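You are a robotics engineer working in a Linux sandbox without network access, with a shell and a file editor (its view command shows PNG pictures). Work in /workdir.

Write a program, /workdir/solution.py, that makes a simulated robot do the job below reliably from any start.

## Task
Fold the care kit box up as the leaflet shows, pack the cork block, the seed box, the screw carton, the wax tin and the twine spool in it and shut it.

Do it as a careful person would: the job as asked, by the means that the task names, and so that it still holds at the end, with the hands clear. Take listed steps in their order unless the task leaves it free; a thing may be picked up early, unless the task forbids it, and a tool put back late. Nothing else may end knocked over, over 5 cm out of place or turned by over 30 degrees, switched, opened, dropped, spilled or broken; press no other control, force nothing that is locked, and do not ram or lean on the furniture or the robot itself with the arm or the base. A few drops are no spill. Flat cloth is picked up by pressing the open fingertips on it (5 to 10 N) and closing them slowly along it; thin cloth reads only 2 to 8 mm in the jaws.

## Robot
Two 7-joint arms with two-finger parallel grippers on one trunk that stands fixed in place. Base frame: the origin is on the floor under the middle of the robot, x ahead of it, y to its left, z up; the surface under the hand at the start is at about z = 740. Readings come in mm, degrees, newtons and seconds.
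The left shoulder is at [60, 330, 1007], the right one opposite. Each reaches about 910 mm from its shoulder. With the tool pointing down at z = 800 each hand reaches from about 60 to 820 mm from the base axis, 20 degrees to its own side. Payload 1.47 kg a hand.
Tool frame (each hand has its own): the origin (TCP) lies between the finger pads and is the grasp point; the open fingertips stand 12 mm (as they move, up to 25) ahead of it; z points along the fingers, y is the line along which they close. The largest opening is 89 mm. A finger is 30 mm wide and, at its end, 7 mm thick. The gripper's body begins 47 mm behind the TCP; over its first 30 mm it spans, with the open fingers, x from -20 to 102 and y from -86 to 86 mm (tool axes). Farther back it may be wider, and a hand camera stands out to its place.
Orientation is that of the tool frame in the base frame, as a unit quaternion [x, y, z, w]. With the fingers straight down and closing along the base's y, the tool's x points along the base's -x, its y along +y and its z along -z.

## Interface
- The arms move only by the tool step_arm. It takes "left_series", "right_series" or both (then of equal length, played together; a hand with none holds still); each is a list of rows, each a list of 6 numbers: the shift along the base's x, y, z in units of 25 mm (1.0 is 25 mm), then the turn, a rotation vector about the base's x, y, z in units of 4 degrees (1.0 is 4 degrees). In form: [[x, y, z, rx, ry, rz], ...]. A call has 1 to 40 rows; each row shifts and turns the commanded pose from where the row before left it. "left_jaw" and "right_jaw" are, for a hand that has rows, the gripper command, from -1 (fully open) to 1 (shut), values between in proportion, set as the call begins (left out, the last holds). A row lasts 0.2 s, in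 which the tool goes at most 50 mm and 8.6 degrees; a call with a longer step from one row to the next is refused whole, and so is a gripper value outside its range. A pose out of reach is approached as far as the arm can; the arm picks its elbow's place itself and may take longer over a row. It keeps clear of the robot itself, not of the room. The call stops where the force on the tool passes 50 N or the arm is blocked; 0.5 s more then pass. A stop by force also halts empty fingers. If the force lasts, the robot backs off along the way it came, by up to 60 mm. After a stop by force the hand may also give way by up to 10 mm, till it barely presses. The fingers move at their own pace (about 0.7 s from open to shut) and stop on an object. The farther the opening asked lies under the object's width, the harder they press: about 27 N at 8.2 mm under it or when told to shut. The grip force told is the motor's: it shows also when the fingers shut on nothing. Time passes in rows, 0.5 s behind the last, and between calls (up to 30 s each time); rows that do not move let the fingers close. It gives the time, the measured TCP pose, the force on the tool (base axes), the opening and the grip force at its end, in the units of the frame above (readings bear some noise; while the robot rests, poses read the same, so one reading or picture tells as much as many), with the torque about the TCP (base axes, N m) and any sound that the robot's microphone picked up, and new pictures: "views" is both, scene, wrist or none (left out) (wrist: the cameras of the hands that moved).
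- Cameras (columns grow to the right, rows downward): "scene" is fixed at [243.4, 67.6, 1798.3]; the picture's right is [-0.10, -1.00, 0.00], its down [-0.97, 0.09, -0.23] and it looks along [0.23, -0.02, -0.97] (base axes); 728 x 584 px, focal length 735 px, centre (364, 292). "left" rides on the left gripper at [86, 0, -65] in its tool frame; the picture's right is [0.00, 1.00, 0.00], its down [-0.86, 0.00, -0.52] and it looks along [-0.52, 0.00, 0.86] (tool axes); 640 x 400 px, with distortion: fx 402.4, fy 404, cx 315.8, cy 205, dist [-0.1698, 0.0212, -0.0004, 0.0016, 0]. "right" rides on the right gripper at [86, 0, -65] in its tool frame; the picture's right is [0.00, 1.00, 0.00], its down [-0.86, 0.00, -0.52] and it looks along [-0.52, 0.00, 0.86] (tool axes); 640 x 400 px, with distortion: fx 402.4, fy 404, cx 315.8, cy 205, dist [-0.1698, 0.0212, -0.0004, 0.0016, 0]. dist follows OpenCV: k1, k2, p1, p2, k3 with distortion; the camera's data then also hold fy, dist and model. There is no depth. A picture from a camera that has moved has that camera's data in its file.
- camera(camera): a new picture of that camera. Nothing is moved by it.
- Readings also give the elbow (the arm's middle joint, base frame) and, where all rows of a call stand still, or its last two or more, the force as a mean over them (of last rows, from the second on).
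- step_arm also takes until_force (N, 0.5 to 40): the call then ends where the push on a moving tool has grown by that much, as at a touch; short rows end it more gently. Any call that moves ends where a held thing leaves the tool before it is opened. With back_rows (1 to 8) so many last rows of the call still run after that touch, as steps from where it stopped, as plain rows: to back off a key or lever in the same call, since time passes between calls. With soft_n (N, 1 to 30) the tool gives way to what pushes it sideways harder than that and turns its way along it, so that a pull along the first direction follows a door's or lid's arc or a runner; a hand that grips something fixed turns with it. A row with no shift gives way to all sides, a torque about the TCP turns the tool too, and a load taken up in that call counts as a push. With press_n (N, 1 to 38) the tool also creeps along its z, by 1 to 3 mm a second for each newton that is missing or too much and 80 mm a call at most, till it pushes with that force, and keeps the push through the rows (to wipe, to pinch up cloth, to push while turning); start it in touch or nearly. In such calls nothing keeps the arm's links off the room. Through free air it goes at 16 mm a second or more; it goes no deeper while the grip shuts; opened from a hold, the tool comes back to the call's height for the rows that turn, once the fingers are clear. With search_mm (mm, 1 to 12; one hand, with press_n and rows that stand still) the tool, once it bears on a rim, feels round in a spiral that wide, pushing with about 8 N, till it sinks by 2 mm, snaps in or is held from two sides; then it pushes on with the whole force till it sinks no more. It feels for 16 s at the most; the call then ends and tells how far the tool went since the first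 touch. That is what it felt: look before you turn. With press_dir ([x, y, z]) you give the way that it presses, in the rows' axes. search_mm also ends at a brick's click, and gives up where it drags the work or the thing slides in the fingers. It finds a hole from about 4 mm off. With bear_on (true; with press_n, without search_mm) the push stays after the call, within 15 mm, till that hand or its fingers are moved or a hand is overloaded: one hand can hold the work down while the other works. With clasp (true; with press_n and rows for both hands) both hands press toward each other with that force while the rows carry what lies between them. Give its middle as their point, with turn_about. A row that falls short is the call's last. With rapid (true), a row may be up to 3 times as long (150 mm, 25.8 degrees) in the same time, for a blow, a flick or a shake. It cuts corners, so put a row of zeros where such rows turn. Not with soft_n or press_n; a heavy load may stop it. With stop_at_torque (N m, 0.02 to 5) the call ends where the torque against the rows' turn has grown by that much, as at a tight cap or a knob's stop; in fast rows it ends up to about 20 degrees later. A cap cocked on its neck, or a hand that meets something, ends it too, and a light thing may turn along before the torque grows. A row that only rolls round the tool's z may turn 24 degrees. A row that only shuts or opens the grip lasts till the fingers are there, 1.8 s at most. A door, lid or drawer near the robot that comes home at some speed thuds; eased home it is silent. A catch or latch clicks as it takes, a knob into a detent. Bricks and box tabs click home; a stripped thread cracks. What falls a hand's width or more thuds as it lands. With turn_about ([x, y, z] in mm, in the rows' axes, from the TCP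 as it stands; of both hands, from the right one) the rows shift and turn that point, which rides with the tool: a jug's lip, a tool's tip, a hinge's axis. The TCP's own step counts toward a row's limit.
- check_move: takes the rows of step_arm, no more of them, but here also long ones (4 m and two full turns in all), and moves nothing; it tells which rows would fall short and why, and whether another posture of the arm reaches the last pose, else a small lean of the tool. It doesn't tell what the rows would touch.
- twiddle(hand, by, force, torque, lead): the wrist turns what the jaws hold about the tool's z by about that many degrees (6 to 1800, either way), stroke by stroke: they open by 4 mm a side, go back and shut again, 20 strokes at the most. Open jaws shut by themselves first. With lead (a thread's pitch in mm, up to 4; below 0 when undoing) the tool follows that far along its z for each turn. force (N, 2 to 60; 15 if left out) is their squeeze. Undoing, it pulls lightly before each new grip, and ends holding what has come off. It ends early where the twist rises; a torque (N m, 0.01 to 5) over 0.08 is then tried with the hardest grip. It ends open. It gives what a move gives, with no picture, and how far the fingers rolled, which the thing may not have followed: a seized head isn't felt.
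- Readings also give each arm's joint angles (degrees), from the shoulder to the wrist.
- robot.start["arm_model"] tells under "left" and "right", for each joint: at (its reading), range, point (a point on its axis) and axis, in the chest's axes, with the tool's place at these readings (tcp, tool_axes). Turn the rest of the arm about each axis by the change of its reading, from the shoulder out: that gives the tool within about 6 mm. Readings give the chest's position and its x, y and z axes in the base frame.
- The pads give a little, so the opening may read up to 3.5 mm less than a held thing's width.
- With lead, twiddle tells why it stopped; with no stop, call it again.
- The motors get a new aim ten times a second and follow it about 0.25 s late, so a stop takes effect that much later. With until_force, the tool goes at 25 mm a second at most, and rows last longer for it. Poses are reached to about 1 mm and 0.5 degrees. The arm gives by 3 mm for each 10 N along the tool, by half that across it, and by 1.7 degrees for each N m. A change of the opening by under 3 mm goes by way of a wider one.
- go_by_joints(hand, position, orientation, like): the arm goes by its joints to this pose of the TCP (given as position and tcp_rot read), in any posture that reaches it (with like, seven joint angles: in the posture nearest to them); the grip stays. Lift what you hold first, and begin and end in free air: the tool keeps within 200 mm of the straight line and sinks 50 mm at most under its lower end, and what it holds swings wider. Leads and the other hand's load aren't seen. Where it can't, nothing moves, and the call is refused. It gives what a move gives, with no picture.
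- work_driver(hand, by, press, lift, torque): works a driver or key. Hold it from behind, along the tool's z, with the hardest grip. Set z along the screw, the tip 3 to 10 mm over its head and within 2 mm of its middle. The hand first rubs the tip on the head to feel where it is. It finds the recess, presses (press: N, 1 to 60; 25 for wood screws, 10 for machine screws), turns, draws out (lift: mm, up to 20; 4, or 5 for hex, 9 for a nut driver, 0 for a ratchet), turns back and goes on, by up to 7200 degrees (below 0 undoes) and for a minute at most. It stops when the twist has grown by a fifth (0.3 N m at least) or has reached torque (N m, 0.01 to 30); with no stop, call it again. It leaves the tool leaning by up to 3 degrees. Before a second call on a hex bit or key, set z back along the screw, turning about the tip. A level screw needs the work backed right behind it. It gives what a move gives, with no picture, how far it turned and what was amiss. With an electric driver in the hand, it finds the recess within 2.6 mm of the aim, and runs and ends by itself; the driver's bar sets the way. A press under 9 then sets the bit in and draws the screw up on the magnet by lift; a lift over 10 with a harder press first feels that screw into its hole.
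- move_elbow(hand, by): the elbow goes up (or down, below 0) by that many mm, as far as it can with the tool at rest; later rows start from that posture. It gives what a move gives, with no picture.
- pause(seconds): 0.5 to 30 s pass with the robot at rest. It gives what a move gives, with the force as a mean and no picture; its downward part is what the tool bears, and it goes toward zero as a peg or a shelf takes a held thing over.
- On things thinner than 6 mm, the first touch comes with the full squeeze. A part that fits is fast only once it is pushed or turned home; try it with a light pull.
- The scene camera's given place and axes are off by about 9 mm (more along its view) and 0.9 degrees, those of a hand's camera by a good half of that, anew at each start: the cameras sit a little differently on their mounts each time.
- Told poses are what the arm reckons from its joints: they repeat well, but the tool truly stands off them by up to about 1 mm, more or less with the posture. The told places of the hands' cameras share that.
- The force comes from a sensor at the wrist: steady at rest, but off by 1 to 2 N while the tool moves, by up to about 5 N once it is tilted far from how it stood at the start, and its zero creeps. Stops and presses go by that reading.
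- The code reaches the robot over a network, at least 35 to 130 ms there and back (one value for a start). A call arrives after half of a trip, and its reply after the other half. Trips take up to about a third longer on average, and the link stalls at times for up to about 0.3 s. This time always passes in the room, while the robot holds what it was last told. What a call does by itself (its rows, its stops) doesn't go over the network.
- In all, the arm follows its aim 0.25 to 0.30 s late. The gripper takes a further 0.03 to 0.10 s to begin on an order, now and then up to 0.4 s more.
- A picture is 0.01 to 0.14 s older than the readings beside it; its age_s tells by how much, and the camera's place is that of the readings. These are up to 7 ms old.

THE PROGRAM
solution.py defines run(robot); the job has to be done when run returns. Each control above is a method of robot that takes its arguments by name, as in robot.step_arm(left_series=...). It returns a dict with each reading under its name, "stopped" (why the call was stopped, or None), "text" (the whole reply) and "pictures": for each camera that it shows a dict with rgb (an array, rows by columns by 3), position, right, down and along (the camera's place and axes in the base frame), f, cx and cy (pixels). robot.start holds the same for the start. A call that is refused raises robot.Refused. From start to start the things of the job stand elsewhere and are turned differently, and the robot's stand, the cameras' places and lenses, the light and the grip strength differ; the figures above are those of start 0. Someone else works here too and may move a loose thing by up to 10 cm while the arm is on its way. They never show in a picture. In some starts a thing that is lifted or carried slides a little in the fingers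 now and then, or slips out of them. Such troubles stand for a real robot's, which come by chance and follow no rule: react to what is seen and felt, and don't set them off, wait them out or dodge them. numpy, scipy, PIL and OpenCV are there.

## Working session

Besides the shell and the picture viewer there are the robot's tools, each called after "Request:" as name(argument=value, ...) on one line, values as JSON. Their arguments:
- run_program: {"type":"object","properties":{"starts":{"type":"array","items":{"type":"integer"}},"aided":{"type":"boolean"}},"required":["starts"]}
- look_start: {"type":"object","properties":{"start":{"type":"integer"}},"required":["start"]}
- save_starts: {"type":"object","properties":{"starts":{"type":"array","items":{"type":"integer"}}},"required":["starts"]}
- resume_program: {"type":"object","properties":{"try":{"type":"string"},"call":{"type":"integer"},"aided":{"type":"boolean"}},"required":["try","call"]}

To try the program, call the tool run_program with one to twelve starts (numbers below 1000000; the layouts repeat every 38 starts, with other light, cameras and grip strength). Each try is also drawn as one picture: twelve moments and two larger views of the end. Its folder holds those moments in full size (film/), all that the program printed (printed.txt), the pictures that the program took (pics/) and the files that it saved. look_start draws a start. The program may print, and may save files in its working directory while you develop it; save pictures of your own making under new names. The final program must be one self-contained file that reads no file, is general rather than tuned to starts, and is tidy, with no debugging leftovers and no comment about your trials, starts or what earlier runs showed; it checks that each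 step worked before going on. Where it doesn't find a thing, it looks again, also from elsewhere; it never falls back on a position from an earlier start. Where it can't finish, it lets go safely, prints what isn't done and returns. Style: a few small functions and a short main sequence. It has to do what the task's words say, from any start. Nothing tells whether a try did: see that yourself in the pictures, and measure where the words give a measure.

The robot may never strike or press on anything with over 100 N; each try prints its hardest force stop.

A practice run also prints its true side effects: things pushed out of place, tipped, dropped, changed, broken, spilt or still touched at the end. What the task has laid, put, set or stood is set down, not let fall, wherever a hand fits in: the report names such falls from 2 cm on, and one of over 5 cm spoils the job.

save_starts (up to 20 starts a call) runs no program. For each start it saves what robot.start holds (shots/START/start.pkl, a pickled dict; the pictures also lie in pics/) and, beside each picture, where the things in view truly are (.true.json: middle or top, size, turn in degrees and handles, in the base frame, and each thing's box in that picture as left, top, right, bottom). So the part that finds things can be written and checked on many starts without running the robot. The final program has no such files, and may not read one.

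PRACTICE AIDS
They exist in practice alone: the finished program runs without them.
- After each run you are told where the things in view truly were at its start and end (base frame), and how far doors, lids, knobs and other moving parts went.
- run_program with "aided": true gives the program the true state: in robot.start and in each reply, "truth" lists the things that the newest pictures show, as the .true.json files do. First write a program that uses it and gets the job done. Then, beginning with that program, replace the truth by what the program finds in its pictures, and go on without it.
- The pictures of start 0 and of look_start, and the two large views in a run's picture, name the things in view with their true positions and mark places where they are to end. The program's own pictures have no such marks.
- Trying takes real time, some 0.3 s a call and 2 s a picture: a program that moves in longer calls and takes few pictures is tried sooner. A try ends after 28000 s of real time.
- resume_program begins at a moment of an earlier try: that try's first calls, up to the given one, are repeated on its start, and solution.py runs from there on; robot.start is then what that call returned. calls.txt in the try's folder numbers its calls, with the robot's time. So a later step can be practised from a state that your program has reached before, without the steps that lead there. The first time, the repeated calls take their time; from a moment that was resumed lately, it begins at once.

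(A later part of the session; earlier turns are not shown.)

```bash
cd /workdir && cat src/f_fold.py
```

```text
# ---------------------------------------------------------------- folding the tray

def arc_rows(inward, radius, start, end, count):
    """Rows along which the free edge of a panel swings up."""
    angles = np.radians(np.linspace(start, end, count + 1))
    points = radius * (np.outer(-np.cos(angles), inward) + np.outer(np.sin(angles), UP))
    return [row(step) for step in np.diff(points, axis=0)]


def pry_up(job, hand, edge, out, tool, radius, newtons, angle=45):
    """Press the side of the fingers against a flat panel's edge and take it up by friction."""
    outside = edge + (HALF_FINGER + 4) * out
    sag = 6 if job.box.point(edge)[0] < job.ground.edge - 25 else 0
    job.go(hand, [outside + TRAVEL * UP, outside + 18 * UP], tool, gap=0)
    job.rig.attempt({hand: [job.box.tips(outside - (1 + sag) * UP, tool)]}, mm=4, rest=1, until_force=7)
    if job.rig.tips(hand)[2] > TABLE + 5:
        job.ground.block(job.rig.tips(hand))
        job.placing = None
        raise Trouble("a thing lies beside the box")
    inward = -job.box.axes @ out
    job.rig.press(hand, newtons, inward, [STILL] * 7 + arc_rows(inward, radius, 0, angle, 9))


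def panel_angle(job, view, hinge, out, length, least=66):
    spots = [(along, length) for along in range(-32, 33, 4)]
    return fold_angle(view, job.box, hinge + CARD / 2 * UP, out, UP, spots, least)


def fold_panel(job, view, panel, hinge, tool, length, top, wait, newtons=15):
    """Pry a panel up, get under it and push it past upright, since it springs back."""
    hand, out = view.hand, tool[:, 0]

    def at(away, up):
        return hinge + (away + HALF_FINGER) * out + up * UP

    def under(angle, radius, up):
        cos, sin = np.cos(np.radians(angle)), np.sin(np.radians(angle))
        return at(radius * cos + CARD / 2 * sin, radius * sin + CARD / 2 * (1 - cos) + up)

    if job.lies_flat(view, panel) or panel_angle(job, view, hinge, out, length, least=5) < 25:
        pry_up(job, hand, hinge + length * out, out, tool, length, newtons)
        job.rig.play({hand: arc_rows(-job.box.axes @ out, length, 48, 75, 5)})
        job.go(hand, [at(0.8 * length, length + 4), at(length + 4, length - 8), at(length + 4, 8)], tool, mm=20)
    else:
        job.go(hand, [at(length + 4, TRAVEL), at(length + 4, 8)], tool)
    over = list(zip(np.linspace(90, top, 5), np.linspace(0.7 * length, length - 8, 5)))
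    job.go(hand, [under(angle, length, -14) for angle in (25, 40, 60)]
           + [under(angle, radius, -1) for angle, radius in over], tool, mm=9, rest=wait)
    job.go(hand, [under(angle, radius, 2) for angle, radius in over[-2::-1]]
           + [under(60, length, -8), at(0.6 * length, TRAVEL)], tool, mm=20)


def fold_side(job, hand):
    side = SIDE[hand]
    hinge, look = 101.5 * side * ACROSS, (0, 135 * side)
    view = job.pin(hand, look, (0, -45 * side), 0.15 * side * ACROSS)
    job.lift("side", "front ear", "back ear", hands=[hand])
    fold_panel(job, view, "side", hinge, outward(hand), 43.5, 150, 25)
    require(panel_angle(job, job.locate(hand, *look), hinge, side * ACROSS, 43.5) > 75, "the side doesn't stay up")


def sweep_ear(job, hand, end, first=0, last=152, height=11):
    """Swing the ear at one end (-1 front, 1 back) of a standing side inward, past square."""
    side = SIDE[hand]

    def behind(angle, off=0, height=height):
        cos, sin = np.cos(np.radians(angle)), np.sin(np.radians(angle))
        along, normal = np.array([end * cos, -side * sin]), np.array([end * sin, side * cos])
        finger = normal / np.maximum(np.abs(normal), 0.5) * [9, HALF_FINGER]
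        return (*([end * 70.8, side * 103] + 38 * along + (CARD / 2 + off) * normal + finger), height)

    job.go(hand, [behind(first - 5, 18, TRAVEL), behind(first - 5, 18)], mm=30)
    job.go(hand, [behind(angle) for angle in np.linspace(first, last, 11)], mm=12, rest=12)
    job.go(hand, [behind(134), behind(115), behind(95), behind(78, 3), behind(78, 3, TRAVEL)], mm=25)


def fold_ears(job, hand):
    side = SIDE[hand]
    job.pin(hand, (0, 135 * side), (0, -70 * side))
    for end in (-1, 1):
        sweep_ear(job, hand, end)
    view = job.locate(hand, 0, 135 * side)
    require(all(job.lies_flat(view, panel) for panel in BEHIND_EARS), "the ears don't stay in")
    job.flat |= {(panel, hand) for panel in BEHIND_EARS}


def push_inner_wall(job, v, way, back):
    """Push the inner wall along this way, and feel that it springs against the finger."""
    job.go("right", [(u, v, w) for u, w in way], FORWARD, mm=6, rest=4)
    spring = job.rig.force("right")
    job.go("right", [(u, v, w) for u, w in back], FORWARD, mm=20)
    require(np.linalg.norm(spring - job.rig.force("right")) > 1, "the inner wall doesn't come along")


def crease_front_wall(job):
    """Crease the wall's top by a level push on the raised inner wall's edge; that leaves a corner to push on.

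    A front wall that has come up as well is pushed against the ears, and its top is folded over them.
    """
    view = job.pin("right", (0, -135), (48, 72), -0.15 * ALONG)
    job.lift("front wall", "inner wall")
    job.go("right", [(-184, -25, TRAVEL + 30)], FORWARD)
    if job.lies_flat(view, "front wall"):
        pry_up(job, "right", np.array([-164.8, -25, 0]), -ALONG, FORWARD, 90, 10, angle=30)
        level = job.rig.tips("right")[2] - TABLE
        push_inner_wall(job, -25, [(-150, level), (-130, 40), (-112, 40), (-91, 33)], [(-115, 45), (-140, 75), (-140, 90)])
        view = job.locate("right", 0, -135)
        require(job.lies_flat(view, "front wall") and not job.lies_flat(view, "inner wall"), "the wall's top doesn't crease")
    else:
        up = [(-184, 17), (-163, 38), (-147, 56), (-120, 71), (-89, 77)]
        push_inner_wall(job, -45, up + [(-71, 74), (-58, 62), (-45, 48), (-38, 32)], [(-38, 110)])


def astride(job, hand, gap, *points, tilt=0):
    """A path of the outer pad of a hand that straddles the front wall."""
    v, tool = {"left": 77, "right": -54}[hand], turn(ACROSS, -tilt) @ outward(hand)
    return {hand: [job.box.pad((u, v, w), tool, gap) for u, w in points]}


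def raise_front_wall(job):
    """Push the front wall up with one pad, catching the inner wall under the palm; the other finger then pins the base."""
    rig, path = job.rig, partial(astride, job, "right")
    view = job.pin("right", (60, -130), (48, 72), -0.15 * ALONG)
    rig.move(path(89, (-146, 85), (-146, 14)), gap=89)
    rig.move(path(64, (-129, 12), (-125, 3.5)), mm=6, gap=64)
    if job.lies_flat(view, "front wall"):
        inward = job.box.axes @ ALONG
        rig.press("right", 12, inward, [STILL] * 6 + arc_rows(inward, 43, 5, 50, 10))
    else:
        rig.move(path(64, (-108, 8), (-100, 24)), mm=6)
    rig.move(path(64, (-96, 34), (-91, 35)), mm=6)
    rig.move(path(64, (-85, 30), (-81, 14), (-78.5, 3), tilt=12), mm=6, degrees=4)
    rig.move(path(64, (-78, 3)), degrees=4)
    job.bear_on("right", 20)
    require(rig.tips("right")[2] < TABLE + 2, "the inner wall keeps the right hand off the base")


def roll_inner_wall(job):
    """Roll the inner wall down under one fingertip, and hold it there."""
    rig, path = job.rig, partial(astride, job, "left")
    job.locate("left", 60, 130)
    job.go("left", [(-67, 100, 100)], gap=50)
    rig.move(path(50, (-92, 75)))
    rig.move(path(50, (-92, 44), (-93, 34), (-97, 24), (-97, 10), (-96, 3)), mm=5, rest=1)
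    rig.move(path(26, (-78, 3.5)), gap=26, rest=2)
    rig.move(path(22, (-77, 3.5)), gap=0, rest=2)
    require(rig.gap("left") < 33, "the inner wall doesn't roll in")


def pinch_tabs_home(job):
    """Pinch the double wall with both hands, rocking them while the tabs still scrape on the base."""
    rig = job.rig

    def both(gap, u, tilt=0):
        return astride(job, "left", gap, (u, 3.5), tilt=tilt) | astride(job, "right", gap, (u, 3.5), tilt=tilt)

    rig.move(astride(job, "right", 26, (-78, 3.5)), gap=26, rest=2)
    rig.move(both(14, -76), gap=0, rest=4)
    for tilt in (6, 12, 0, 12):
        if rig.gap("left") > 12:
            rig.move(both(14, -76, tilt), rest=3)
    rig.move(both(10, -75.4), rest=2)
    rig.play({hand: [STILL] * 4 for hand in SIDE}, gap=35)
    job.rise(*SIDE)


def lock_front_wall(job):
    raise_front_wall(job)
    roll_inner_wall(job)
    pinch_tabs_home(job)
    job.rig.move(job.hover("left", 0, 190) | job.hover("right", 60, -130))
    require(shows(job.locate("right", 60, -130), WALL_MIDDLE, job.box, within=6), "the tabs don't lock")
    job.lift("slot")


# ---------------------------------------------------------------- folding the lid

def grip_front_wall(job):
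    job.rig.move(job.hover("left", -70.7, 70, TRAVEL), gap=35)
    job.go("left", [(-70.7, 70, 20)], mm=20)
    require(6 < job.rig.grip("left", 0) < 13, "the front wall is not in the left hand")


def release_front_wall(job):
    job.rig.grip("left", 35)
    job.rig.move(job.hover("left", -20, 190))


def slide_tray(job, goal):
    """Slide the box by its front wall."""
    job.rig.move(job.hover("right", 20, -200))
    grip_front_wall(job)
    position, tool = job.rig.pose("left")
    job.rig.move({"left": [(goal.point(job.box.local(position)), goal.axes @ job.box.axes.T @ tool)],
                  "right": [goal.tips((20, -200, LOOK), outward("right"))]}, mm=12, degrees=2, rest=1)
    job.box = goal
    release_front_wall(job)
    job.locate("right", 20, -130)
    require(job.box.is_near(goal, 16, 5), "the box doesn't slide along")


def place_for_lid(job):
    slide_tray(job, job.ground.place(max(400, job.ground.edge - 10), LID_ROOM))


def place_for_packing(job):
    slide_tray(job, job.ground.place(max(470, job.ground.edge + 78), PACKING_ROOM))


def square_ear(job, hand):
    """Swing a back ear in farther, now that the side can't give way: one that stands out jams the back wall."""
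    look = (150, 135 * SIDE[hand])
    job.pin(hand, look, (180, -48 * SIDE[hand]))
    sweep_ear(job, hand, 1, first=75, last=163, height=18)
    require(job.lies_flat(job.locate(hand, *look), "back wall"), "the back ear doesn't stay in")


def fold_wing(job, hand):
    side = SIDE[hand]
    hinge, look = np.array([198, 96.3 * side, 0]), (150, 135 * side)
    view = job.pin(hand, look, (180, -48 * side), 0.15 * side * ACROSS)
    job.lift("wing", hands=[hand])
    fold_panel(job, view, "wing", hinge, outward(hand), 35.9, 154, 25)
    require(panel_angle(job, job.locate(hand, *look), hinge, side * ACROSS, 35.9) > 78, "the wing doesn't stay up")


def fold_flap(job):
    def look_from_behind():
        job.go("right", [(290, -20, LOOK)], FORWARD)
        return job.rig.look("right")

    hinge = np.array([256, -20, 0])
    job.pin("right", (150, -135), (180, 25), 0.15 * ALONG, lean=20)
    job.lift("flap")
    fold_panel(job, look_from_behind(), "flap", hinge, FORWARD, 34.6, 100, 2, newtons=18)
    job.locate("right", 150, -135)
    require(panel_angle(job, look_from_behind(), hinge, ALONG, 34.6, least=-10) > 25, "the flap doesn't stay up")


def lift_lid_by_flap(job):
    """Pinch the flap, bend it just enough, and lift the lid by it until a finger fits under."""
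    rig, tool = job.rig, outward("right")
    job.go("right", [(266, -50, TRAVEL)], gap=60)
    job.go("right", [(266, -50, 11.5)])
    job.go("right", [(258, -50, 11.5)], gap=20, rest=2)
    job.go("right", [(256, -50, 11.5)], gap=0, rest=3)
    require(1.2 < rig.gap("right") < 7, "the flap is not in the right hand")
    held = job.box.local(rig.pose("right")[0]) - FLAP_HINGE

    def lifted(angle, lean, pull=3, off=0):
        tilt = turn(ACROSS, -lean)
        hinge = BACK_HINGE + (WALL + LID + pull) * slant(angle)
        return job.box.point(hinge + tilt @ (held + off * UP)), job.box.axes @ tilt @ tool

    rig.move({"right": [lifted(0, 14, pull=0), lifted(0, 30, pull=0)]}, degrees=4, rest=15)
    rig.move({"right": [lifted(angle, 0.6 * angle) for angle in (5, 15, 30, 45, 55)]}, mm=14, degrees=4, rest=10)
    rig.move({"right": [lifted(40, 18), lifted(25, 3)]}, mm=14, degrees=4)
    rig.grip("right", 45)
    rig.move({"right": [lifted(25, 3, off=45)]})


def push_back_wall_up(job):
    """Push the lid forward from behind, so that the back wall folds, and let it spring back."""
    def path(*points):
        return {"right": [job.box.nose((u, -40, w), FORWARD) for u, w in points]}

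    arc = [(BACK_HINGE + 176 * slant(angle) - 19 * UP)[::2] for angle in (26, 32, 40, 50)]
    job.rig.move(path((230, 170), (278, 130), (276, 40)), gap=0)
    job.rig.move(path((255, 45), *arc, (150, 125), (110, 140), (70, 142), (30, 135)), mm=12, rest=5)
    job.rig.move(path((110, 145), (200, 130), (250, 170)), mm=25)


def back_wall_angle(job):
    spots = [(101.7, away) for away in range(22, 42, 2)]
    return fold_angle(job.confirm("right", 20, -130), job.box, BACK_HINGE, ALONG, UP, spots, least=0)


def raise_back_wall(job):
    job.rig.move(job.hover("left", 0, 135) | job.hover("right", 20, -130))
    is_low = back_wall_angle(job) < 18
    grip_front_wall(job)
    job.lift("back wall")
    if is_low:
        lift_lid_by_flap(job)
    push_back_wall_up(job)
    job.go("right", [(120, -230, 170)])
    release_front_wall(job)
    require(back_wall_angle(job) > 33, "the back wall doesn't stay up")
```

```bash
cd /workdir && cat src/g_goods.py src/h_pack.py
```

```text
# ---------------------------------------------------------------- the goods

# Ranges of warmth, greenness and lightness, counted from those of the table's wood.
ORANGE = (0.11, -0.02, -0.3), (0.6, 0.12, 9)
BROWN = (0.2, -0.09, -9), (0.9, 0.12, 9)
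RED = (0.1, -0.6, -9), (0.9, -0.09, 0)
SCARLET = (0.1, -0.7, -9), (1.3, -0.14, 9)
GREEN = (-1.0, 0.12, -9), (-0.1, 0.9, 9)
BLUE = (-3, -0.2, -9), (-0.65, 0.12, 9)
YELLOW = (-0.02, 0.14, -0.5), (3, 1.0, 9)
TAN = (0.03, -0.025, -0.5), (0.36, 0.12, 9)
CREAM = (-0.06, 0.02, 0.25), (0.24, 0.12, 9)
SILVER = (-0.9, -0.1, -0.15), (-0.15, 0.1, 9)
# A brown top stands out from card only by its warmth, the hand may shade it, and a light top may glare.
# With each shift of the top's colour goes the least likeness that counts.
TOP_SHIFTS = {(0.045, 0, 0): 0.7, (0.095, 0, 0): 0.7, (0.08, 0, -0.45): 0.7, (-0.2, -0.055, 0.7): 0.76}
CLEARLY = 0.78        # a likeness that leaves no doubt
BOARD = 12.0
LABEL = 0.85          # of the tin's width
CIRCLE = np.array([heading(angle) for angle in range(0, 360, 15)])
SQUARE = np.array([(1, 1, 0), (-1, 1, 0), (-1, -1, 0), (1, -1, 0)])


class Shape:
    """A way in which a good may lie: its size, and the colours of its top and its sides.

    One that rolls lies on its round side, which then counts as its top.
    """

    def __init__(self, size, top, sides=(), rolls=False):
        self.top, self.sides, self.rolls = top, sides, rolls
        self.length, self.width, self.height = size
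        self.round = self.length == self.width
        self.rim = (CIRCLE if self.round else SQUARE) * size / 2
        if rolls:
            self.ends = np.array([(CIRCLE[:, (0, 2, 1)] + (0, end, 1)) * size / 2 for end in (1, -1)])
        elif sides:
            self.ends = np.array([self.rim + self.height * UP, self.rim])
        else:
            self.ends = np.array([LABEL * self.rim + self.height * UP] * 2)


class Good:
    """A thing to pack: its place in the box and its shapes, the upright one first.

    It keeps where it was seen (frame), where the hand last had it (touched), where the fingers didn't get round it
    (balked) and how often it has been drawn aside.
    """

    def __init__(self, name, slot, *shapes):
        self.name, self.slot, self.shapes = name, slot, shapes
        self.frame, self.shape, self.floor, self.quality = None, shapes[0], BOARD, 0.0
        self.touched, self.balked, self.draws = None, None, 0

    def has_balked(self):
        return bool(self.balked) and self.frame.is_near(self.balked, 5, 360)

    def forget(self):
        self.frame, self.quality = None, 0.0


GOODS = [("cork block", (-22, -57), Shape((60, 34, 22), [ORANGE], [BROWN, RED]),
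          Shape((60, 34, 22), [SCARLET], [SCARLET]), Shape((60, 22, 34), [SCARLET], [SCARLET, BROWN])),
         ("seed box", (-22, 1), Shape((58, 36, 20), [GREEN], [GREEN]), Shape((58, 20, 36), [GREEN], [GREEN])),
         ("screw carton", (-24, 58), Shape((50, 32, 26), [BLUE], [BLUE]), Shape((50, 26, 32), [BLUE], [BLUE])),
         ("wax tin", (38, -12), Shape((46, 46, 22), [YELLOW]),
          Shape((46, 46, 22), [SILVER], [SILVER]), Shape((46, 22, 46), [SILVER], rolls=True)),
         ("twine spool", (40, 55), Shape((38, 38, 30), [TAN, CREAM], [GREEN]), Shape((36, 25, 37), [GREEN], rolls=True))]


def painted(tints, colours, clipped=False):
    """Where the picture has one of these colours, allowing for what the camera has clipped off the red."""
    mask = np.zeros(tints.shape[:2], np.uint8)
    for low, high in colours:
        lost = clipped * np.clip(np.maximum(low[0] - tints[..., 0], 2 * (tints[..., 1] - high[1])) + 0.01, 0, 0.3)
        whole = tints + lost[..., None] * (1, -0.5, 0)
        mask |= ((whole > low) & (whole < high)).all(-1)
    return cv2.morphologyEx(mask, cv2.MORPH_CLOSE, np.ones((7, 7)))


def likeness(view, shape, top, sides, frame, floor):
    """How well the shape, standing in this frame, covers its colours in the picture (1 at best)."""
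    near, far = sorted(frame.point(shape.ends + floor * UP), key=lambda end: np.linalg.norm(end.mean(0) - view.position))
    face, body = view.pixels(near), view.pixels(np.vstack([near, far]))
    halo = body.mean(0) + 1.3 * (body - body.mean(0))
    low = np.clip(halo.min(0), 0, top.shape[::-1]).astype(int)
    high = np.clip(halo.max(0) + 1, 0, top.shape[::-1]).astype(int)
    if (high - low).min() < 2:
        return 0.0
    zone = np.zeros((high - low)[::-1], np.uint8)
    hulls = [cv2.convexHull(np.round(16 * (points - low)).astype(np.int32)) for points in (halo, body, face)]
    for label, hull in zip((1, 3, 1) if shape.rolls else (1, 2, 3), hulls):
        cv2.fillConvexPoly(zone, hull, label, shift=4)
    top, sides = (mask[low[1]:high[1], low[0]:high[0]] for mask in (top, sides))
    score = float(top[zone == 3].sum()) + float(sides[zone == 2].sum()) - float((top | sides)[zone == 1].sum())
    areas = [cv2.contourArea(hull) / 16 ** 2 for hull in hulls]
    cut_off = max(0, areas[0] - np.count_nonzero(zone))
    return (score - cut_off) / (areas[1] - shape.rolls * areas[2])


def climb(score, frame):
    """Shift and turn the frame, in ever smaller steps, while that raises its score."""
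    best = score(frame)
    for step in (8, 4, 2, 1, 0.5):
        moves = step * np.vstack([np.diag([1, 1, 2]), -np.diag([1, 1, 2])])
        while True:
            frames = [Frame(frame.x + dx, frame.y + dy, frame.yaw + spin) for dx, dy, spin in moves]
            scores = [score(other) for other in frames]
            if max(scores) <= best:
                break
            best, frame = max(scores), frames[np.argmax(scores)]
    return best, frame


def floor_under(job, view, place):
    """The height of what a thing at this place stands on: the box's base, the grey board or the table."""
    u, v, _ = job.box.local(place.origin)
    if abs(u) < 70 and abs(v) < 100:
        return CARD
    tints = tint(view.colours(place.point([40 * CIRCLE + BOARD * UP]))) - job.ground.wood[view.hand]
    grey = (tints[..., 0] < -0.17) & (tints[..., 2] < 0.2)
    return BOARD if grey.sum() > 0.35 * np.isfinite(tints[..., 0]).sum() else 0.0


def fits(job, view, shape, top, sides, area):
    """Quality, frame and floor of the shape, fitted to each of the likeliest patches of its top's colour."""
    cells = grid(*(np.arange(low, high, 4) for low, high in area), BOARD + shape.height)
    pixels = np.clip(view.pixels(cells), -50, 5000).astype(np.float32)
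    seen = cv2.remap(top.astype(np.float32), pixels, None, cv2.INTER_LINEAR)
    blobs = cv2.GaussianBlur(seen, (0, 0), 2.5) - cv2.GaussianBlur(seen, (0, 0), 7)
    peaks = np.argwhere((blobs == cv2.dilate(blobs, np.ones((9, 9)))) & (blobs > 0.15))
    for i, j in sorted(peaks, key=lambda peak: -blobs[tuple(peak)])[:4]:
        floor = floor_under(job, view, Frame(*cells[i, j, :2]))
        for yaw in (0,) if shape.round else (0, 60, 120):
            start = Frame(*cells[i, j, :2], yaw)
            yield *climb(lambda frame: likeness(view, shape, top, sides, frame, floor), start), floor


def spot(job, view, good):
    """Find the good in a picture, upright anywhere or fallen near where the hand last had it; keep the best sight."""
    colours = cv2.GaussianBlur(view.rgb, (0, 0), 1)
    tints, clipped = tint(colours) - job.ground.wood[view.hand], colours[..., 0] > 247
    others = [other for other in job.goods.values() if other.frame and other is not good]
    table = np.array([(job.ground.edge - 30, 820), (-440, 560)])
    guesses = [(good.shapes[0], (0, 0, 0), table)]
    if good.touched:
        area = np.clip(good.touched.origin[:2, None] + (-130, 130), table[:, :1], table[:, 1:])
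        guesses += [(shape, (0, 0, 0), area) for shape in good.shapes[1:]]
    for shape, shift, area in guesses + [(good.shapes[0], shift, table) for shift in TOP_SHIFTS]:
        if any(shift) and good.quality > CLEARLY:
            break
        top, sides = painted(tints - shift, shape.top, clipped), painted(tints, shape.sides)
        for quality, frame, floor in fits(job, view, shape, top, sides, area):
            is_taken = any(frame.is_near(other.frame, 24, 360) for other in others if other.touched or any(shift))
            if not is_taken and quality > max(good.quality, TOP_SHIFTS.get(shift, 0.57)):
                good.frame, good.shape, good.floor, good.quality = frame, shape, floor, quality


def note_goods(job):
    """Look with the left hand for all goods that are in doubt; the spool comes first, as in glare it is like the tin."""
    view = job.rig.look("left")
    for good in reversed(job.goods.values()):
        if good.quality <= CLEARLY:
            spot(job, view, good)


# ---------------------------------------------------------------- packing

CARRY = 58
ROOF = 40             # a good must be lower than this for the lid to shut
TIGHT = 9             # of the room that the fingers like to have, they can do without this much
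THINNEST = 16         # of the goods, should one have fallen on its side
OVERLOOK = [(430, 150, 180), (440, 270, -160), (450, -100, 180), (520, 100, -90), (520, 100, 90)]


def look_for(job, good):
    """Look where the hand last had the good, over the board and elsewhere, noting the other goods on the way."""
    last = [good.touched] if good.touched else []
    places = [(at.x, at.y, bearing(at.origin - SHOULDER["left"]) - 140) for at in last] + OVERLOOK
    for k, (x, y, azimuth) in enumerate(places):
        if good.quality > CLEARLY and (k > 1 or all(other.frame for other in job.goods.values())):
            break
        job.rig.move(job.rig.swing("left", *ROOM.tips((x, y, 230), down(azimuth)), clear=LOOK), gap=89)
        note_goods(job)
    require(good.frame, "the %s is not to be seen" % good.name)


def neighbours(job, good):
    """Points on the outlines of the other goods and of the box's walls."""
    outlines = [other.frame.point(share * other.shape.rim + (1 - share) * np.roll(other.shape.rim, 1, 0))
                for other in job.goods.values() if other.frame and other is not good for share in (0.25, 0.5, 0.75, 1)]
    return np.vstack(outlines + [job.box.point(WALLS)])


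def crowding(shape, centre, tool, around):
    """How far the things around reach into the room that a good and the fingers beside it like to have."""
    x, y, _ = np.abs((around - centre) @ tool).T
    return max(np.minimum(HALF_FINGER + TIGHT - x, shape.width / 2 + 19 + TIGHT - y).max(),
               np.minimum(shape.length / 2 - x, shape.width / 2 - y).max())


def grasp_axes(job, good):
    """Tool axes that grip the good's width, with fingers and camera clear of what stands around."""
    centre, around = good.frame.origin, neighbours(job, good)
    arm = bearing(centre - SHOULDER["left"])

    def option(azimuth):
        rolled = np.clip(wrap(azimuth - arm), -168, 168)
        tool = down(arm + rolled)
        camera = centre + 115 * tool[:, 0]
        u, v, _ = job.box.local(camera)
        near = 5 * max(0, crowding(good.shape, centre, tool, around) - 3) + 5 * max(0, min(u - 50, 150 - abs(v)))
        return near + 2 * max(0, camera[0] - 660) + abs(wrap(azimuth - arm - rolled)) + abs(rolled + 125) / 20, tool

    azimuths = range(0, 360, 10) if good.shape.round else (good.frame.yaw, good.frame.yaw + 180)
    return min(map(option, azimuths), key=lambda pair: pair[0])[1]


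def above(good, tool, height):
    return ROOM.tips((good.frame.x, good.frame.y, height), tool)


def require_held(job, good):
    good.touched = Frame(*job.rig.tips("left")[:2])
    require(job.rig.gap("left") > THINNEST, "the %s is not in the hand" % good.name)


def aim(job, good):
    """Look at the good from close above, following it if it has been moved; give the tool axes to grip it with."""
    rig = job.rig
    for height in (100, 100, 140, 180):
        if not good.frame:
            look_for(job, good)
        expected, aimed = good.frame.origin, grasp_axes(job, good)
        rig.move(rig.swing("left", *above(good, aimed, LOOK), clear=LOOK), gap=89)
        rig.move({"left": [above(good, aimed, height)]})
        good.forget()
        note_goods(job)
        if good.frame and np.linalg.norm(good.frame.origin - expected) < 25:
            tool = grasp_axes(job, good)
            if tool[:, 0] @ aimed[:, 0] > 0.8:
                return tool
    raise Trouble("the %s doesn't show from close by" % good.name)


def draw_clear(job, good, tool):
    """Draw the good, under the shut fingertips, away from what leaves the fingers no room; a tall one keels over."""
    rig, centre, around = job.rig, good.frame.origin, neighbours(job, good)

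    def cost(shift):
        tight = sum(max(0, crowding(good.shape, centre + part * shift, tool, around)) for part in (0.3, 0.6, 1, 1, 1))
        way = -abs(shift @ tool[:, 1]) if good.shape.height > ROOF else np.linalg.norm(shift) / 10
        return tight + way + 4 * max(0, job.ground.edge + 50 - (centre + shift)[0])

    shift = min(np.vstack([length * CIRCLE for length in (8, 13, 19, 26, 36)]), key=cost)
    if good.has_balked():
        shift *= 1.6
    if good.floor == CARD:
        u = job.box.local(centre)[0]
        job.go("right", [(u, -121, TRAVEL), (u, -121, 25)], gap=0)
    touch = centre + 4 * unit(shift) - TABLE * UP
    rig.move({"left": [ROOM.tips(touch + TRAVEL * UP, tool)]}, gap=0)
    rig.attempt({"left": [ROOM.tips(touch + (good.floor + 8) * UP, tool)]}, mm=3, until_force=3)
    require(rig.tips("left")[2] > TABLE + good.floor + 12, "the %s is not where it was seen" % good.name)
    good.touched = good.balked = good.frame
    good.draws += 1
    rig.press("left", 6, -UP, [STILL] * 3 + [row(shift / 7)] * 8)


def pick(job, good, tool, gap):
    rig = job.rig
    rig.move({"left": [above(good, tool, CARRY)]}, gap=gap)
    rig.attempt({"left": [above(good, tool, good.floor + 2)]}, mm=5, until_force=6)
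    if rig.tips("left")[2] > TABLE + good.floor + good.shape.height - 6:
        good.balked = good.frame
        raise Trouble("the fingers don't get round the " + good.name)
    rig.grip("left", 0)
    require_held(job, good)
    carry(job, good, {"left": [above(good, tool, CARRY)]}, mm=15)


def carry(job, good, path, mm=25):
    stopped = job.rig.attempt(path, mm=mm)
    require_held(job, good)
    require(not stopped, stopped)


def route(job, good):
    """Two stops on the way to the box's left wall that keep the good from passing over the others."""
    start, end = job.box.local(good.frame.origin), np.array([good.slot[0], 110, 0])
    around = job.box.local(neighbours(job, good)[:-len(WALLS)])

    def cost(stops):
        way = np.vstack([np.linspace(a, b, 10) for a, b in zip([start, *stops], [*stops, end])])
        nearest = np.linalg.norm(way[:, None] - around, axis=2).min(1, initial=np.inf)
        return np.linalg.norm(np.diff(way, axis=0), axis=1) @ (1 + np.maximum(0, 35 - nearest[1:]))

    free = [(u, v, 0) for u in range(-40, 201, 30) for v in range(160, 461, 30) if v > 145 + 0.7 * u]
    return min(((first, (u, 160, 0)) for first in free for u in (-40, -10, 20)), key=cost)


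def put(job, good):
    """Carry the good low over the box's wall and set it down in its place, or else take it back."""
    rig, (u, v) = job.rig, good.slot
    home, stops = rig.pose("left"), [job.box.tips(stop + CARRY * UP, BACKWARD) for stop in route(job, good)]
    carry(job, good, {"left": [rig.shifted("left", position) for position, _ in stops]})
    carry(job, good, rig.swing("left", *stops[-1]))
    rig.raise_elbow("left")
    carry(job, good, {"left": [job.box.tips((u, across, CARRY), BACKWARD) for across in (110, v)]})
    rig.attempt({"left": [job.box.tips((u, v, 1), BACKWARD)]}, mm=4, until_force=5)
    require_held(job, good)
    if rig.tips("left")[2] > TABLE + 20:
        carry(job, good, rig.swing("left", *home, clear=CARRY))
        raise Trouble("the %s doesn't go down in the box" % good.name)
    rig.grip("left", rig.gap("left") + 8)


def confirm_packed(job, good):
    """Look at the good's place; a good that doesn't show clearly there is where the hand has felt it settle."""
    place = Frame(*job.box.point((*good.slot, 0))[:2], job.box.yaw)
    job.rise("left")
    job.go("left", [(*good.slot, 100)], BACKWARD, gap=89)
    good.forget()
    spot(job, job.rig.look("left"), good)
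    if good.quality <= CLEARLY:
        good.frame = place
    require(good.frame.is_near(place, 12, 360), "the %s doesn't stay in its place" % good.name)
    good.quality = 1.0


def confirm_tray(job):
    """Look at the box with the right hand while the left stands out of the light, then make way."""
    rig = job.rig
    rig.move({"left": [rig.lifted("left", LOOK), rig.shifted("left", job.box.tips((-20, 190, LOOK), BACKWARD)[0])]})
    job.confirm("right", 20, -130)
    rig.move(job.hover("right", 20, -280))


def pack(job, name):
    """Pack a good, first drawing it clear if need be; one that has fallen in and can't be taken up again stays in."""
    good = job.goods[name]
    confirm_tray(job)
    try:
        tool = aim(job, good)
        tight = crowding(good.shape, good.frame.origin, tool, neighbours(job, good))
        is_low, is_in = good.shape.height < ROOF, good.floor == CARD
        if is_low and tight < TIGHT and not good.has_balked():
            pick(job, good, tool, gap=good.shape.width + 17 - np.clip(tight, 1, TIGHT))
            put(job, good)
            confirm_packed(job, good)
        elif not (is_low and is_in) or good.draws < 4 and job.box.local(good.frame.origin)[1] > 30:
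            draw_clear(job, good, tool)
            raise Trouble("the %s can't be gripped where it lies" % good.name)
    except Trouble:
        good.forget()
        raise
```

```bash
cd /workdir && cat src/i_shut.py; cat my/hook.py; cat my/x_crease.py; cat my/cr.sh my/dr.sh
```

```text
# ---------------------------------------------------------------- shutting the lid

def lid_finger(job, angle, along=57, lean=0):
    """The right hand's pose with its fingertips on the lid, folded by this angle."""
    return job.box.nose(on_lid(angle, along), turn(ACROSS, lean) @ FORWARD)


def front_fingers(job, point, lean):
    """The left hand's pose with its open fingers' edge at this point by the front wall."""
    return job.box.nose(point, turn(ACROSS, -lean) @ BACKWARD, ahead=tip_ahead(89))


def brace_front_wall(job):
    """Stand the open left fingers before the front wall, so that the box can't slide."""
    job.rig.move(job.rig.swing("left", *front_fingers(job, (-112, 60, 184), 20), clear=LOOK), gap=89)
    job.rig.move({"left": [front_fingers(job, (u, 0, w), 20) for u, w in ((-97, 94), (-82, 29), (-75.8, 29))]})


def swing_lid_over(job):
    """Push the lid from behind: first the back wall comes upright, then the lid comes over."""
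    def poses(*points):
        return [job.box.nose((u, 0, w), FORWARD) for u, w in points]

    job.rig.move({"right": [job.box.tips((150, -170, 210), FORWARD)] + poses((250, 190), (228, 140), (225, 85))}, gap=0)
    job.rig.move({"right": poses((195, 95), (150, 122), (110, 130), (70, 125))
                  + [lid_finger(job, 25, 70), lid_finger(job, 45), lid_finger(job, 58, lean=4),
                     lid_finger(job, 70, lean=8)]}, mm=10)


def tuck_flap(job):
    """Bend the flap's tip in behind the front wall while the lid comes down."""
    def flap_tip(angle):
        return front_fingers(job, on_lid(70, LID) + FLAP * slant(160.5 + angle) - (1.5, 0, 5.3), 8)

    rig = job.rig
    rig.move({"left": [front_fingers(job, (-92, 0, 35), 20), front_fingers(job, (-90, 0, 62), 8), flap_tip(64)]}, mm=10)
    rig.move({"left": [flap_tip(angle) for angle in (75, 88, 102)]}, mm=4, rest=1)
    rig.move({"right": [lid_finger(job, 76, lean=8)], "left": [front_fingers(job, (-63, 0, 48.5), 8)]}, mm=2)
    rig.move({"right": [lid_finger(job, 83, lean=6)]}, mm=3)
    require(rig.force("right")[2] < 12, "the flap doesn't go in")
    rig.move({"left": [front_fingers(job, (-95, 0, 55), 20)]}, mm=8)


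def press_lid_home(job):
    rig = job.rig
    rig.move({"right": [lid_finger(job, 89)]}, mm=3)
    rig.attempt({"right": [lid_finger(job, 96)]}, mm=1, until_force=7)
    rig.call("pause", seconds=8)
    rig.move({"right": [lid_finger(job, 85)]}, mm=3)
    job.rise("left", "right", height=LOOK)


def is_shut(job):
    """Whether the lid hides the goods and lies level, as it can only with its wings and its flap inside."""
    job.rig.move(job.rig.swing("left", *front_fingers(job, (-60, 220, 184), 0)) | job.hover("right", 0, -125))
    view = job.rig.look("right")
    face = tint(view.colours(job.box.point([[(u, v, 45) for u in range(-45, 60, 3)] for v in range(-88, -40, 3)])))
    face = face[np.isfinite(face).all(-1)]
    is_plain = np.mean(np.abs(face - np.median(face, 0)).max(-1) < 0.15) > 0.6
    spots = [(96.3, away) for away in range(90, 135, 4)]
    return is_plain and fold_angle(view, job.box, on_lid(90, 0), UP, -ALONG, spots, least=60, sign=-1) > 84


def shut_lid(job):
    confirm_tray(job)
    brace_front_wall(job)
    swing_lid_over(job)
    tuck_flap(job)
    press_lid_home(job)
    require(is_shut(job), "the lid doesn't stay shut")


# ---------------------------------------------------------------- the whole job

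def let_go(job):
    """Set down what a hand carries, open the fingers a little and lift both hands clear, the pinning one last."""
    rig = job.rig
    pinning = next(iter(rig.bearing), "left")
    for hand in (OTHER[pinning], pinning):
        position, tool = rig.pose(hand)
        if hand not in rig.bearing and rig.now[hand + "_grip_force"] > 5 and rig.gap(hand) > 1.2:
            if rig.gap(hand) > THINNEST:
                rig.attempt({hand: [(position + UP * (TABLE - rig.tips(hand)[2]), tool)]}, mm=4, until_force=5)
            rig.grip(hand, rig.gap(hand) + 12)
        for _ in range(3):
            if not rig.attempt({hand: [rig.lifted(hand, LOOK + 50)]}, mm=20):
                break


def insist(job, placing, step, tries=8):
    """Do a step with the box in the place that it needs; where it fails, let go and try again."""
    for tries_left in reversed(range(tries)):
        try:
            if placing is not job.placing or job.is_moved():
                placing(job)
                job.placing, job.station = placing, job.box
            return step(job)
        except (Trouble, job.rig.robot.Refused):
            let_go(job)
            if not tries_left:
                raise


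STEPS = [("finding the flat box", None, survey),
         ("placing the flat box", place_blank, true_cameras),
         ("folding the right side", place_blank, partial(fold_side, hand="right")),
         ("folding the left side", place_blank, partial(fold_side, hand="left")),
         ("folding the left ears", place_blank, partial(fold_ears, hand="left")),
         ("folding the right ears", place_blank, partial(fold_ears, hand="right")),
         ("creasing the front wall", place_blank, crease_front_wall),
         ("locking the front wall", place_blank, lock_front_wall),
         ("squaring the left back ear", place_for_lid, partial(square_ear, hand="left")),
         ("squaring the right back ear", place_for_lid, partial(square_ear, hand="right")),
         ("folding the right wing", place_for_lid, partial(fold_wing, hand="right")),
         ("folding the flap", place_for_lid, fold_flap),
         ("folding the left wing", place_for_lid, partial(fold_wing, hand="left")),
         ("raising the back wall", place_for_lid, raise_back_wall),
         *[("packing the " + name, place_for_packing, partial(pack, name=name)) for name, *_ in GOODS],
         ("shutting the lid", place_for_packing, shut_lid)]


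def run(robot):
    job = Job(robot)
    for k, (_, placing, step) in enumerate(STEPS):
        try:
            insist(job, placing, step)
        except (Trouble, robot.Refused) as trouble:
            print("Stopped: %s. Not done: %s." % (trouble, "; ".join(name for name, *_ in STEPS[k:])))
            return
    print("The box is folded, packed and shut.")


# ======== dev hook (never in the final program)
import pickle as _pk, time as _tm, sys as _sys, traceback as _tb, json as _js
_LOG = open("log.txt", "a", buffering=1)
_D = dict(n=0, job=None, truth={}, t=0)
np.set_printoptions(precision=1, suppress=True, linewidth=200)
def _log(*a): print(*a, file=_LOG)
def _where():
    f = _sys._getframe(1); names = []
    while f:
        n = f.f_code.co_name
        if f.f_globals is globals() and n[0] not in "_<" and n not in ("call", "play", "attempt", "move", "go", "run", "insist"): names.append(n)
        f = f.f_back
    return "<".join(names[:3])
def _true_box():
    t = _D["truth"].get("care kit box")
    return t and Frame(t["centre"][0], t["centre"][1], wrap(t["yaw"] + 90))
class _Proxy:
    def __init__(s, robot): s._r = robot; s.start = robot.start; s.Refused = robot.Refused; s._take(robot.start)
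    def _take(s, r):
        t = r.get("truth")
        _D["t"] = r.get("t") or _D["t"]
        if t:
            now = {x["name"].replace("care kit box ", ""): x for x in (t["things"] if isinstance(t, dict) else t)}
            _D["truth"].update(now); _D["fresh"] = now
    def __getattr__(s, name):
        def _f(**kw):
            _D["n"] += 1
            try: r = getattr(s._r, name)(**kw)
            except Exception as e:
                _log(_D["n"], _where(), "REFUSED", e); raise
            s._take(r); job = _D["job"]; B = job.box if job and job.box else ROOM
            if name == "camera":
                fr = _D.get("fresh", {}); T = _true_box()
                _log(_D["n"], _where(), "PIC", kw["camera"], T and "box %.1f %.1f %.1f" % (T.x, T.y, T.yaw),
                     " ".join("%s=%.0f" % ("".join(w[0] for w in k.split()), v["now"]) for k, v in fr.items() if "now" in v and abs(v["now"]) > .6))
                _js.dump(dict(n=_D["n"], where=_where(), hand=kw["camera"], truth=_D["truth"], fresh=list(fr), box=[B.x, B.y, B.yaw],
                              pose=[job.rig.now[kw["camera"] + k] for k in ("_position", "_tcp_rot", "_finger_gap")] if kw["camera"] != "scene" else None,
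                              other=[job.rig.now[OTHER[kw["camera"]] + k] for k in ("_position", "_tcp_rot", "_finger_gap")] if kw["camera"] != "scene" else None), _PICS)
                _PICS.write("\n"); _PICS.flush()
                return r
            out = []
            for h in SIDE:
                if h + "_series" in kw or kw.get("hand") == h or name == "pause" or (job and h in job.rig.bearing and r["stopped"]):
                    R = Rotation.from_quat(r[h + "_tcp_rot"]).as_matrix()
                    out.append("%s %s F%s g%.1f" % (h[0].upper(), B.local(np.array(r[h + "_position"]) + TIP * R[:, 2]), np.array(r[h + "_contact_force"]) @ B.axes, r[h + "_finger_gap"]) + (" j3=%.0f" % r[h + "_joint angles"][2] if abs(r[h + "_joint angles"][2]) > 55 else ""))
            notes = [l[:200] for l in r["text"].split("\n") if any(w in l for w in ("reach", "short", "heard", "stopp")) and name != "move_elbow"]
            _log(_D["n"], "t%.0f" % r["t"], _where(), *out, *(["!!"] + notes if notes else []))
            return r
        return _f
_PICS = open("pics.jsonl", "a")
_recognise = Job.recognise
def _rec(self, view):
    old = self.box; ok = _recognise(self, view); T = _true_box()
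    if T and "care kit box" in _D.get("fresh", {}):
        e = np.r_[T.local(self.box.origin)[:2], wrap(self.box.yaw - T.yaw)]
        _log("   recognise", ok, "err", e, "agree %.2f" % agreement([view], self.edges(view.hand), self.box), "was off", np.r_[T.local(old.origin)[:2], wrap(old.yaw - T.yaw)])
        if DEV.get("box") and (not ok or np.abs(e).max() > DEV["box"]):
            self.box = T; _log("   TRUTH USED"); return True
    else: _log("   recognise", ok, "%.1f %.1f %.1f" % (self.box.x, self.box.y, self.box.yaw), "agree %.2f" % agreement([view], self.edges(view.hand), self.box))
    return ok
Job.recognise = _rec
_spot = spot
def spot(job, view, good):
    q = good.quality; _spot(job, view, good); ok = good.quality > q; t = _D.get("fresh", {}).get(good.name)
    if t:
        e = ok and np.array([good.frame.x - t["centre"][0], good.frame.y - t["centre"][1], 0 if good.shape.round else wrap(good.frame.yaw - t["yaw"], 180)])
        _log("   spot", good.name, ok, "q%.2f" % good.quality, "err", e, "floor", good.floor, "shape", good.shapes.index(good.shape), "true", t["centre"], t.get("tilt"))
    else: _log("   spot", good.name, ok, "q%.2f" % good.quality, good.frame and good.frame.origin, good.floor)
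_fold_angle = fold_angle
def fold_angle(*a, **k):
    r = _fold_angle(*a, **k); _log("   angle", r); return r
_shows = shows
def shows(view, edges, frame, within=3):
    r = _shows(view, edges, frame, within); o, s = trace(view, edges, frame, within + 1); _log("   shows", r, "%d/%d" % (np.sum(np.abs(np.nan_to_num(o, nan=99)) < within), len(o))); return r
_let_go = let_go
def let_go(job):
    _log("TROUBLE", repr(_sys.exc_info()[1])[:300], "<".join(f.name for f in _tb.extract_tb(_sys.exc_info()[2])[::-1] if f.name not in ("require", "insist")))
    _let_go(job)
_insist = insist
def insist(job, placing, step):
    _D["job"] = job; k = [s[2] for s in STEPS].index(step)
    if DEV.get("resume"):
        if k < DEV["resume"][1]: return
        if k == DEV["resume"][1]:
            st = _pk.load(open("/workdir/runs/%s/state%d.pkl" % tuple(DEV["resume"]), "rb"))
            job.rig.mounts, job.flat, job.box, job.station, _D["n"] = st["mounts"], st["flat"], Frame(*st["box"]), Frame(*st["station"]), st["n"]
            job.placing = globals().get(st["placing"])
            job.ground = Ground.__new__(Ground); job.ground.__dict__.update(st["ground"])
            for name, (f, floor, q) in st["goods"].items():
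                G = job.goods[name]; G.frame, G.floor, G.quality = f and Frame(*f), floor, q
    if k > DEV.get("until", 99): return
    if job.ground:
        xyz = lambda f: f and (f.x, f.y, f.yaw)
        _pk.dump(dict(mounts=job.rig.mounts, flat=job.flat, box=xyz(job.box), station=xyz(job.station), placing=job.placing and job.placing.__name__, ground=job.ground.__dict__, n=_D["n"],
                      goods={n: (xyz(G.frame), G.floor, G.quality) for n, G in job.goods.items()}), open("state%d.pkl" % k, "wb"))
    _log("==== step", k, STEPS[k][0], "after call", _D["n"], "t", _D["t"], _tm.strftime("%H:%M:%S"))
    _insist(job, placing, step, DEV.get("tries", 4))
_run = run
def run(robot):
    _run(_Proxy(robot))


# dev: the first creasing goes wrong
_DONE = set()
_pry = pry_up
def pry_up(job, hand, edge, out, tool, radius, newtons, angle=45):
    kind = int(abs(job.rig.robot.start["right_position"][0]) * 10) % 3
    if radius != 90 or _DONE or kind != 1: return _pry(job, hand, edge, out, tool, radius, newtons, angle)
    _DONE.add(1); _log("DROPPED crease crease steep -> ")
    _pry(job, hand, edge, out, tool, radius, 12, 48)
#!/bin/bash
# crease log: cr.sh RUN START FROM TO LINES
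sed -n "/==== step $3/,/==== step $4/p" runs/$1_start$2/log.txt | grep -vE "let_go|ease_off|recognise|locate<confirm<pin R| pin<[a-z_<]* L|bear_on|locate<[a-z_<]* R" | sed -E 's/ (lbe|ls|lfe|rs|rbe|rfe)=[0-9]+//g; s/crease_front_wall/cfw/g; s/<lock_front_wall//; s/ g0.0//; s/look<locate<[a-z_]* PIC right//; s/pry_up<//g; s/ t[0-9]+//; s/ +/ /g' | cut -c1-120 | head -${5:-60}
#!/bin/bash
# troubles of a run: dr.sh RUN
for d in runs/$1_start*; do echo "## ${d#runs/}"; grep -E "TROUBLE|DROPPED|GAVE|==== step|^   angle" $d/log.txt | awk '/==== step 14/{p=1} (p&&!/==== step 1[4-8]/)||/TROUBLE/' | sed -E "s/TROUBLE Trouble\(.(the )?//; s/.\) ([a-z_]*)[a-z_<]*$/ (\1)/; s/==== step 19.* after call ([0-9]+).*/SHUT@\1/; s/DROPPED ([a-z]+) [a-z]+ ([a-z]+) .*->/|\1 \2/; s/: the force on the tool passed.*//; s/can't be gripped where it lies \(pack\)/DRAG/; s/(cork block|seed box|screw carton|wax tin|twine spool) //; s/ +/ /g" | grep -v "on purpose" | cut -c1-90 | tr '\n' ';' | sed 's/;|/\n/g'; echo; done
```

```bash
cd /workdir && for s in 170 175; do echo "#### $s"; grep -nE "TROUBLE" runs/078_start$s/log.txt | cut -c1-150; done; n=$(grep -n "TROUBLE" runs/078_start170/log.txt | head -1 | cut -d: -f1); sed -n "$((n-12)),$((n+22))p" runs/078_start170/log.txt | cut -c1-170
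```

```text
#### 170
371:TROUBLE Trouble("the fingers don't get round the cork block") pick<pack
#### 175
397:TROUBLE Trouble("the fingers don't get round the cork block") pick<pack
414:TROUBLE Trouble("the fingers don't get round the cork block") pick<pack
435:TROUBLE Trouble("the cork block can't be gripped where it lies") pack
279 look<note_goods<look_for PIC left box 469.0 -214.0 0.0 rs=89 rlw=89 rbe=93 rfe=90 wt=84 l=8
   spot twine spool True q0.81 err [-3.  1.  0.] floor 12.0 shape 0 true [582.0, 36.0, 767.0] 0
   spot wax tin True q0.99 err [-1.  1.  0.] floor 12.0 shape 0 true [489.0, 11.0, 763.0] 0
   spot screw carton True q0.99 err [1. 1. 0.] floor 12.0 shape 0 true [535.0, 208.0, 765.0] 0
   spot seed box True q0.98 err [0.  1.5 0. ] floor 12.0 shape 0 true [442.0, 185.0, 762.0] 0
   spot cork block True q0.91 err [ 1.5  0.  -1. ] floor 12.0 shape 0 true [512.0, 111.0, 763.0] 0
280 t514 aim<pack L [ 43.1 323.9 145. ] F[-0.1  0.5  0.5] g88.8
281 t514 aim<pack L [ 42.1 323.  100.4] F[-0.   0.6  0.9] g88.8
282 look<note_goods<aim PIC left box 469.0 -214.0 0.0 rs=89 rlw=89 ls=89 llw=88 rbe=93 rfe=90
   spot cork block True q0.95 err [0.5 1.5 0. ] floor 12.0 shape 0 true [512.0, 111.0, 763.0] 0
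283 t516 pick<pack L [ 41.5 325.4  58.3] F[-0.   0.5  0.7] g49.9
284 t518 pick<pack L [ 42.1 324.6  32.3] F[-0.3  0.2  1.5] g49.9 !! stopped in row 8 (left hand): the force on the tool changed by as much as was asked; the commanded pos
TROUBLE Trouble("the fingers don't get round the cork block") pick<pack
285 t520 let_go<let_go R [  21.3 -280.5  196.5] F[ 0.4 -0.2  0.6] g0.0
286 t522 let_go<let_go L [ 41.3 325.3 195.8] F[-0.1  0.7  0.6] g49.9
287 t524 confirm_tray<pack L [-19.6 190.1 146.6] F[0.3 0.5 1. ] g49.9
288 t526 locate<confirm<confirm_tray R [  19.9 -130.   145. ] F[ 0.8 -0.1  0.3] g0.0
289 look<locate<confirm PIC right box 469.0 -214.0 0.0 rlw=89 rs=89 rbe=93 ls=89 rfe=90 lfe=90 wt=84 llw=88 lbe=94
   recognise True err [ 0.5  1.6 -0.2] agree 1.00 was off [ 0.8  1.5 -0.2]
290 t527 confirm_tray<pack R [  20.1 -280.5  146.3] F[0.4 0.1 0.5] g0.0
291 t530 look_for<aim<pack L [-40.2 362.6 229.7] F[-0.3  0.6  0.6] g88.8
292 look<note_goods<look_for PIC left box 469.0 -214.0 0.0 rs=89 rlw=89 rbe=93 rfe=90 wt=84 l=8
   spot cork block True q0.90 err [0.5 0.  0. ] floor 12.0 shape 0 true [464.0, 120.0, 763.0] 0
293 t531 aim<pack L [ -5.  331.9 146. ] F[-0.   0.5  0.8] g88.8
294 t532 aim<pack L [ -6.9 333.2  99.8] F[-0.2  0.5  0.5] g88.8
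295 look<note_goods<aim PIC left box 469.0 -214.0 0.0 rs=89 rlw=89 ls=89 rbe=93 rfe=90 llw=88 lbe=94
   spot cork block True q0.95 err [0.5 1.  0. ] floor 12.0 shape 0 true [464.0, 120.0, 763.0] 0
296 t533 pick<pack L [ -6.  333.   58.2] F[-0.   0.4  0.5] g49.9
297 t536 pick<pack L [ -5.8 332.8  14.5] F[-0.1  0.4  0.8] g49.9
298 t538 grip<pick<pack L [ -6.1 333.2  14.4] F[-0.2  0.7  0.7] g33.9
299 t539 carry<pick<pack L [ -5.6 333.3  57.9] F[-0.1  0.7  0.7] g33.9
300 t541 carry<put<pack L [-39.8 160.   58. ] F[0.1 0.6 0.5] g33.9
301 t542 carry<put<pack L [-40.  159.7  58. ] F[-0.1  0.5  0.3] g33.9
302 t545 carry<put<pack L [-22.1 -57.   57.8] F[0.4 0.5 0.6] g33.9
303 t548 put<pack L [-22.4 -56.8   6.7] F[-0.2  1.   1.5] g33.9 !! stopped in row 15 (left hand): the force on the tool changed by as much as was asked; the commanded pos
```

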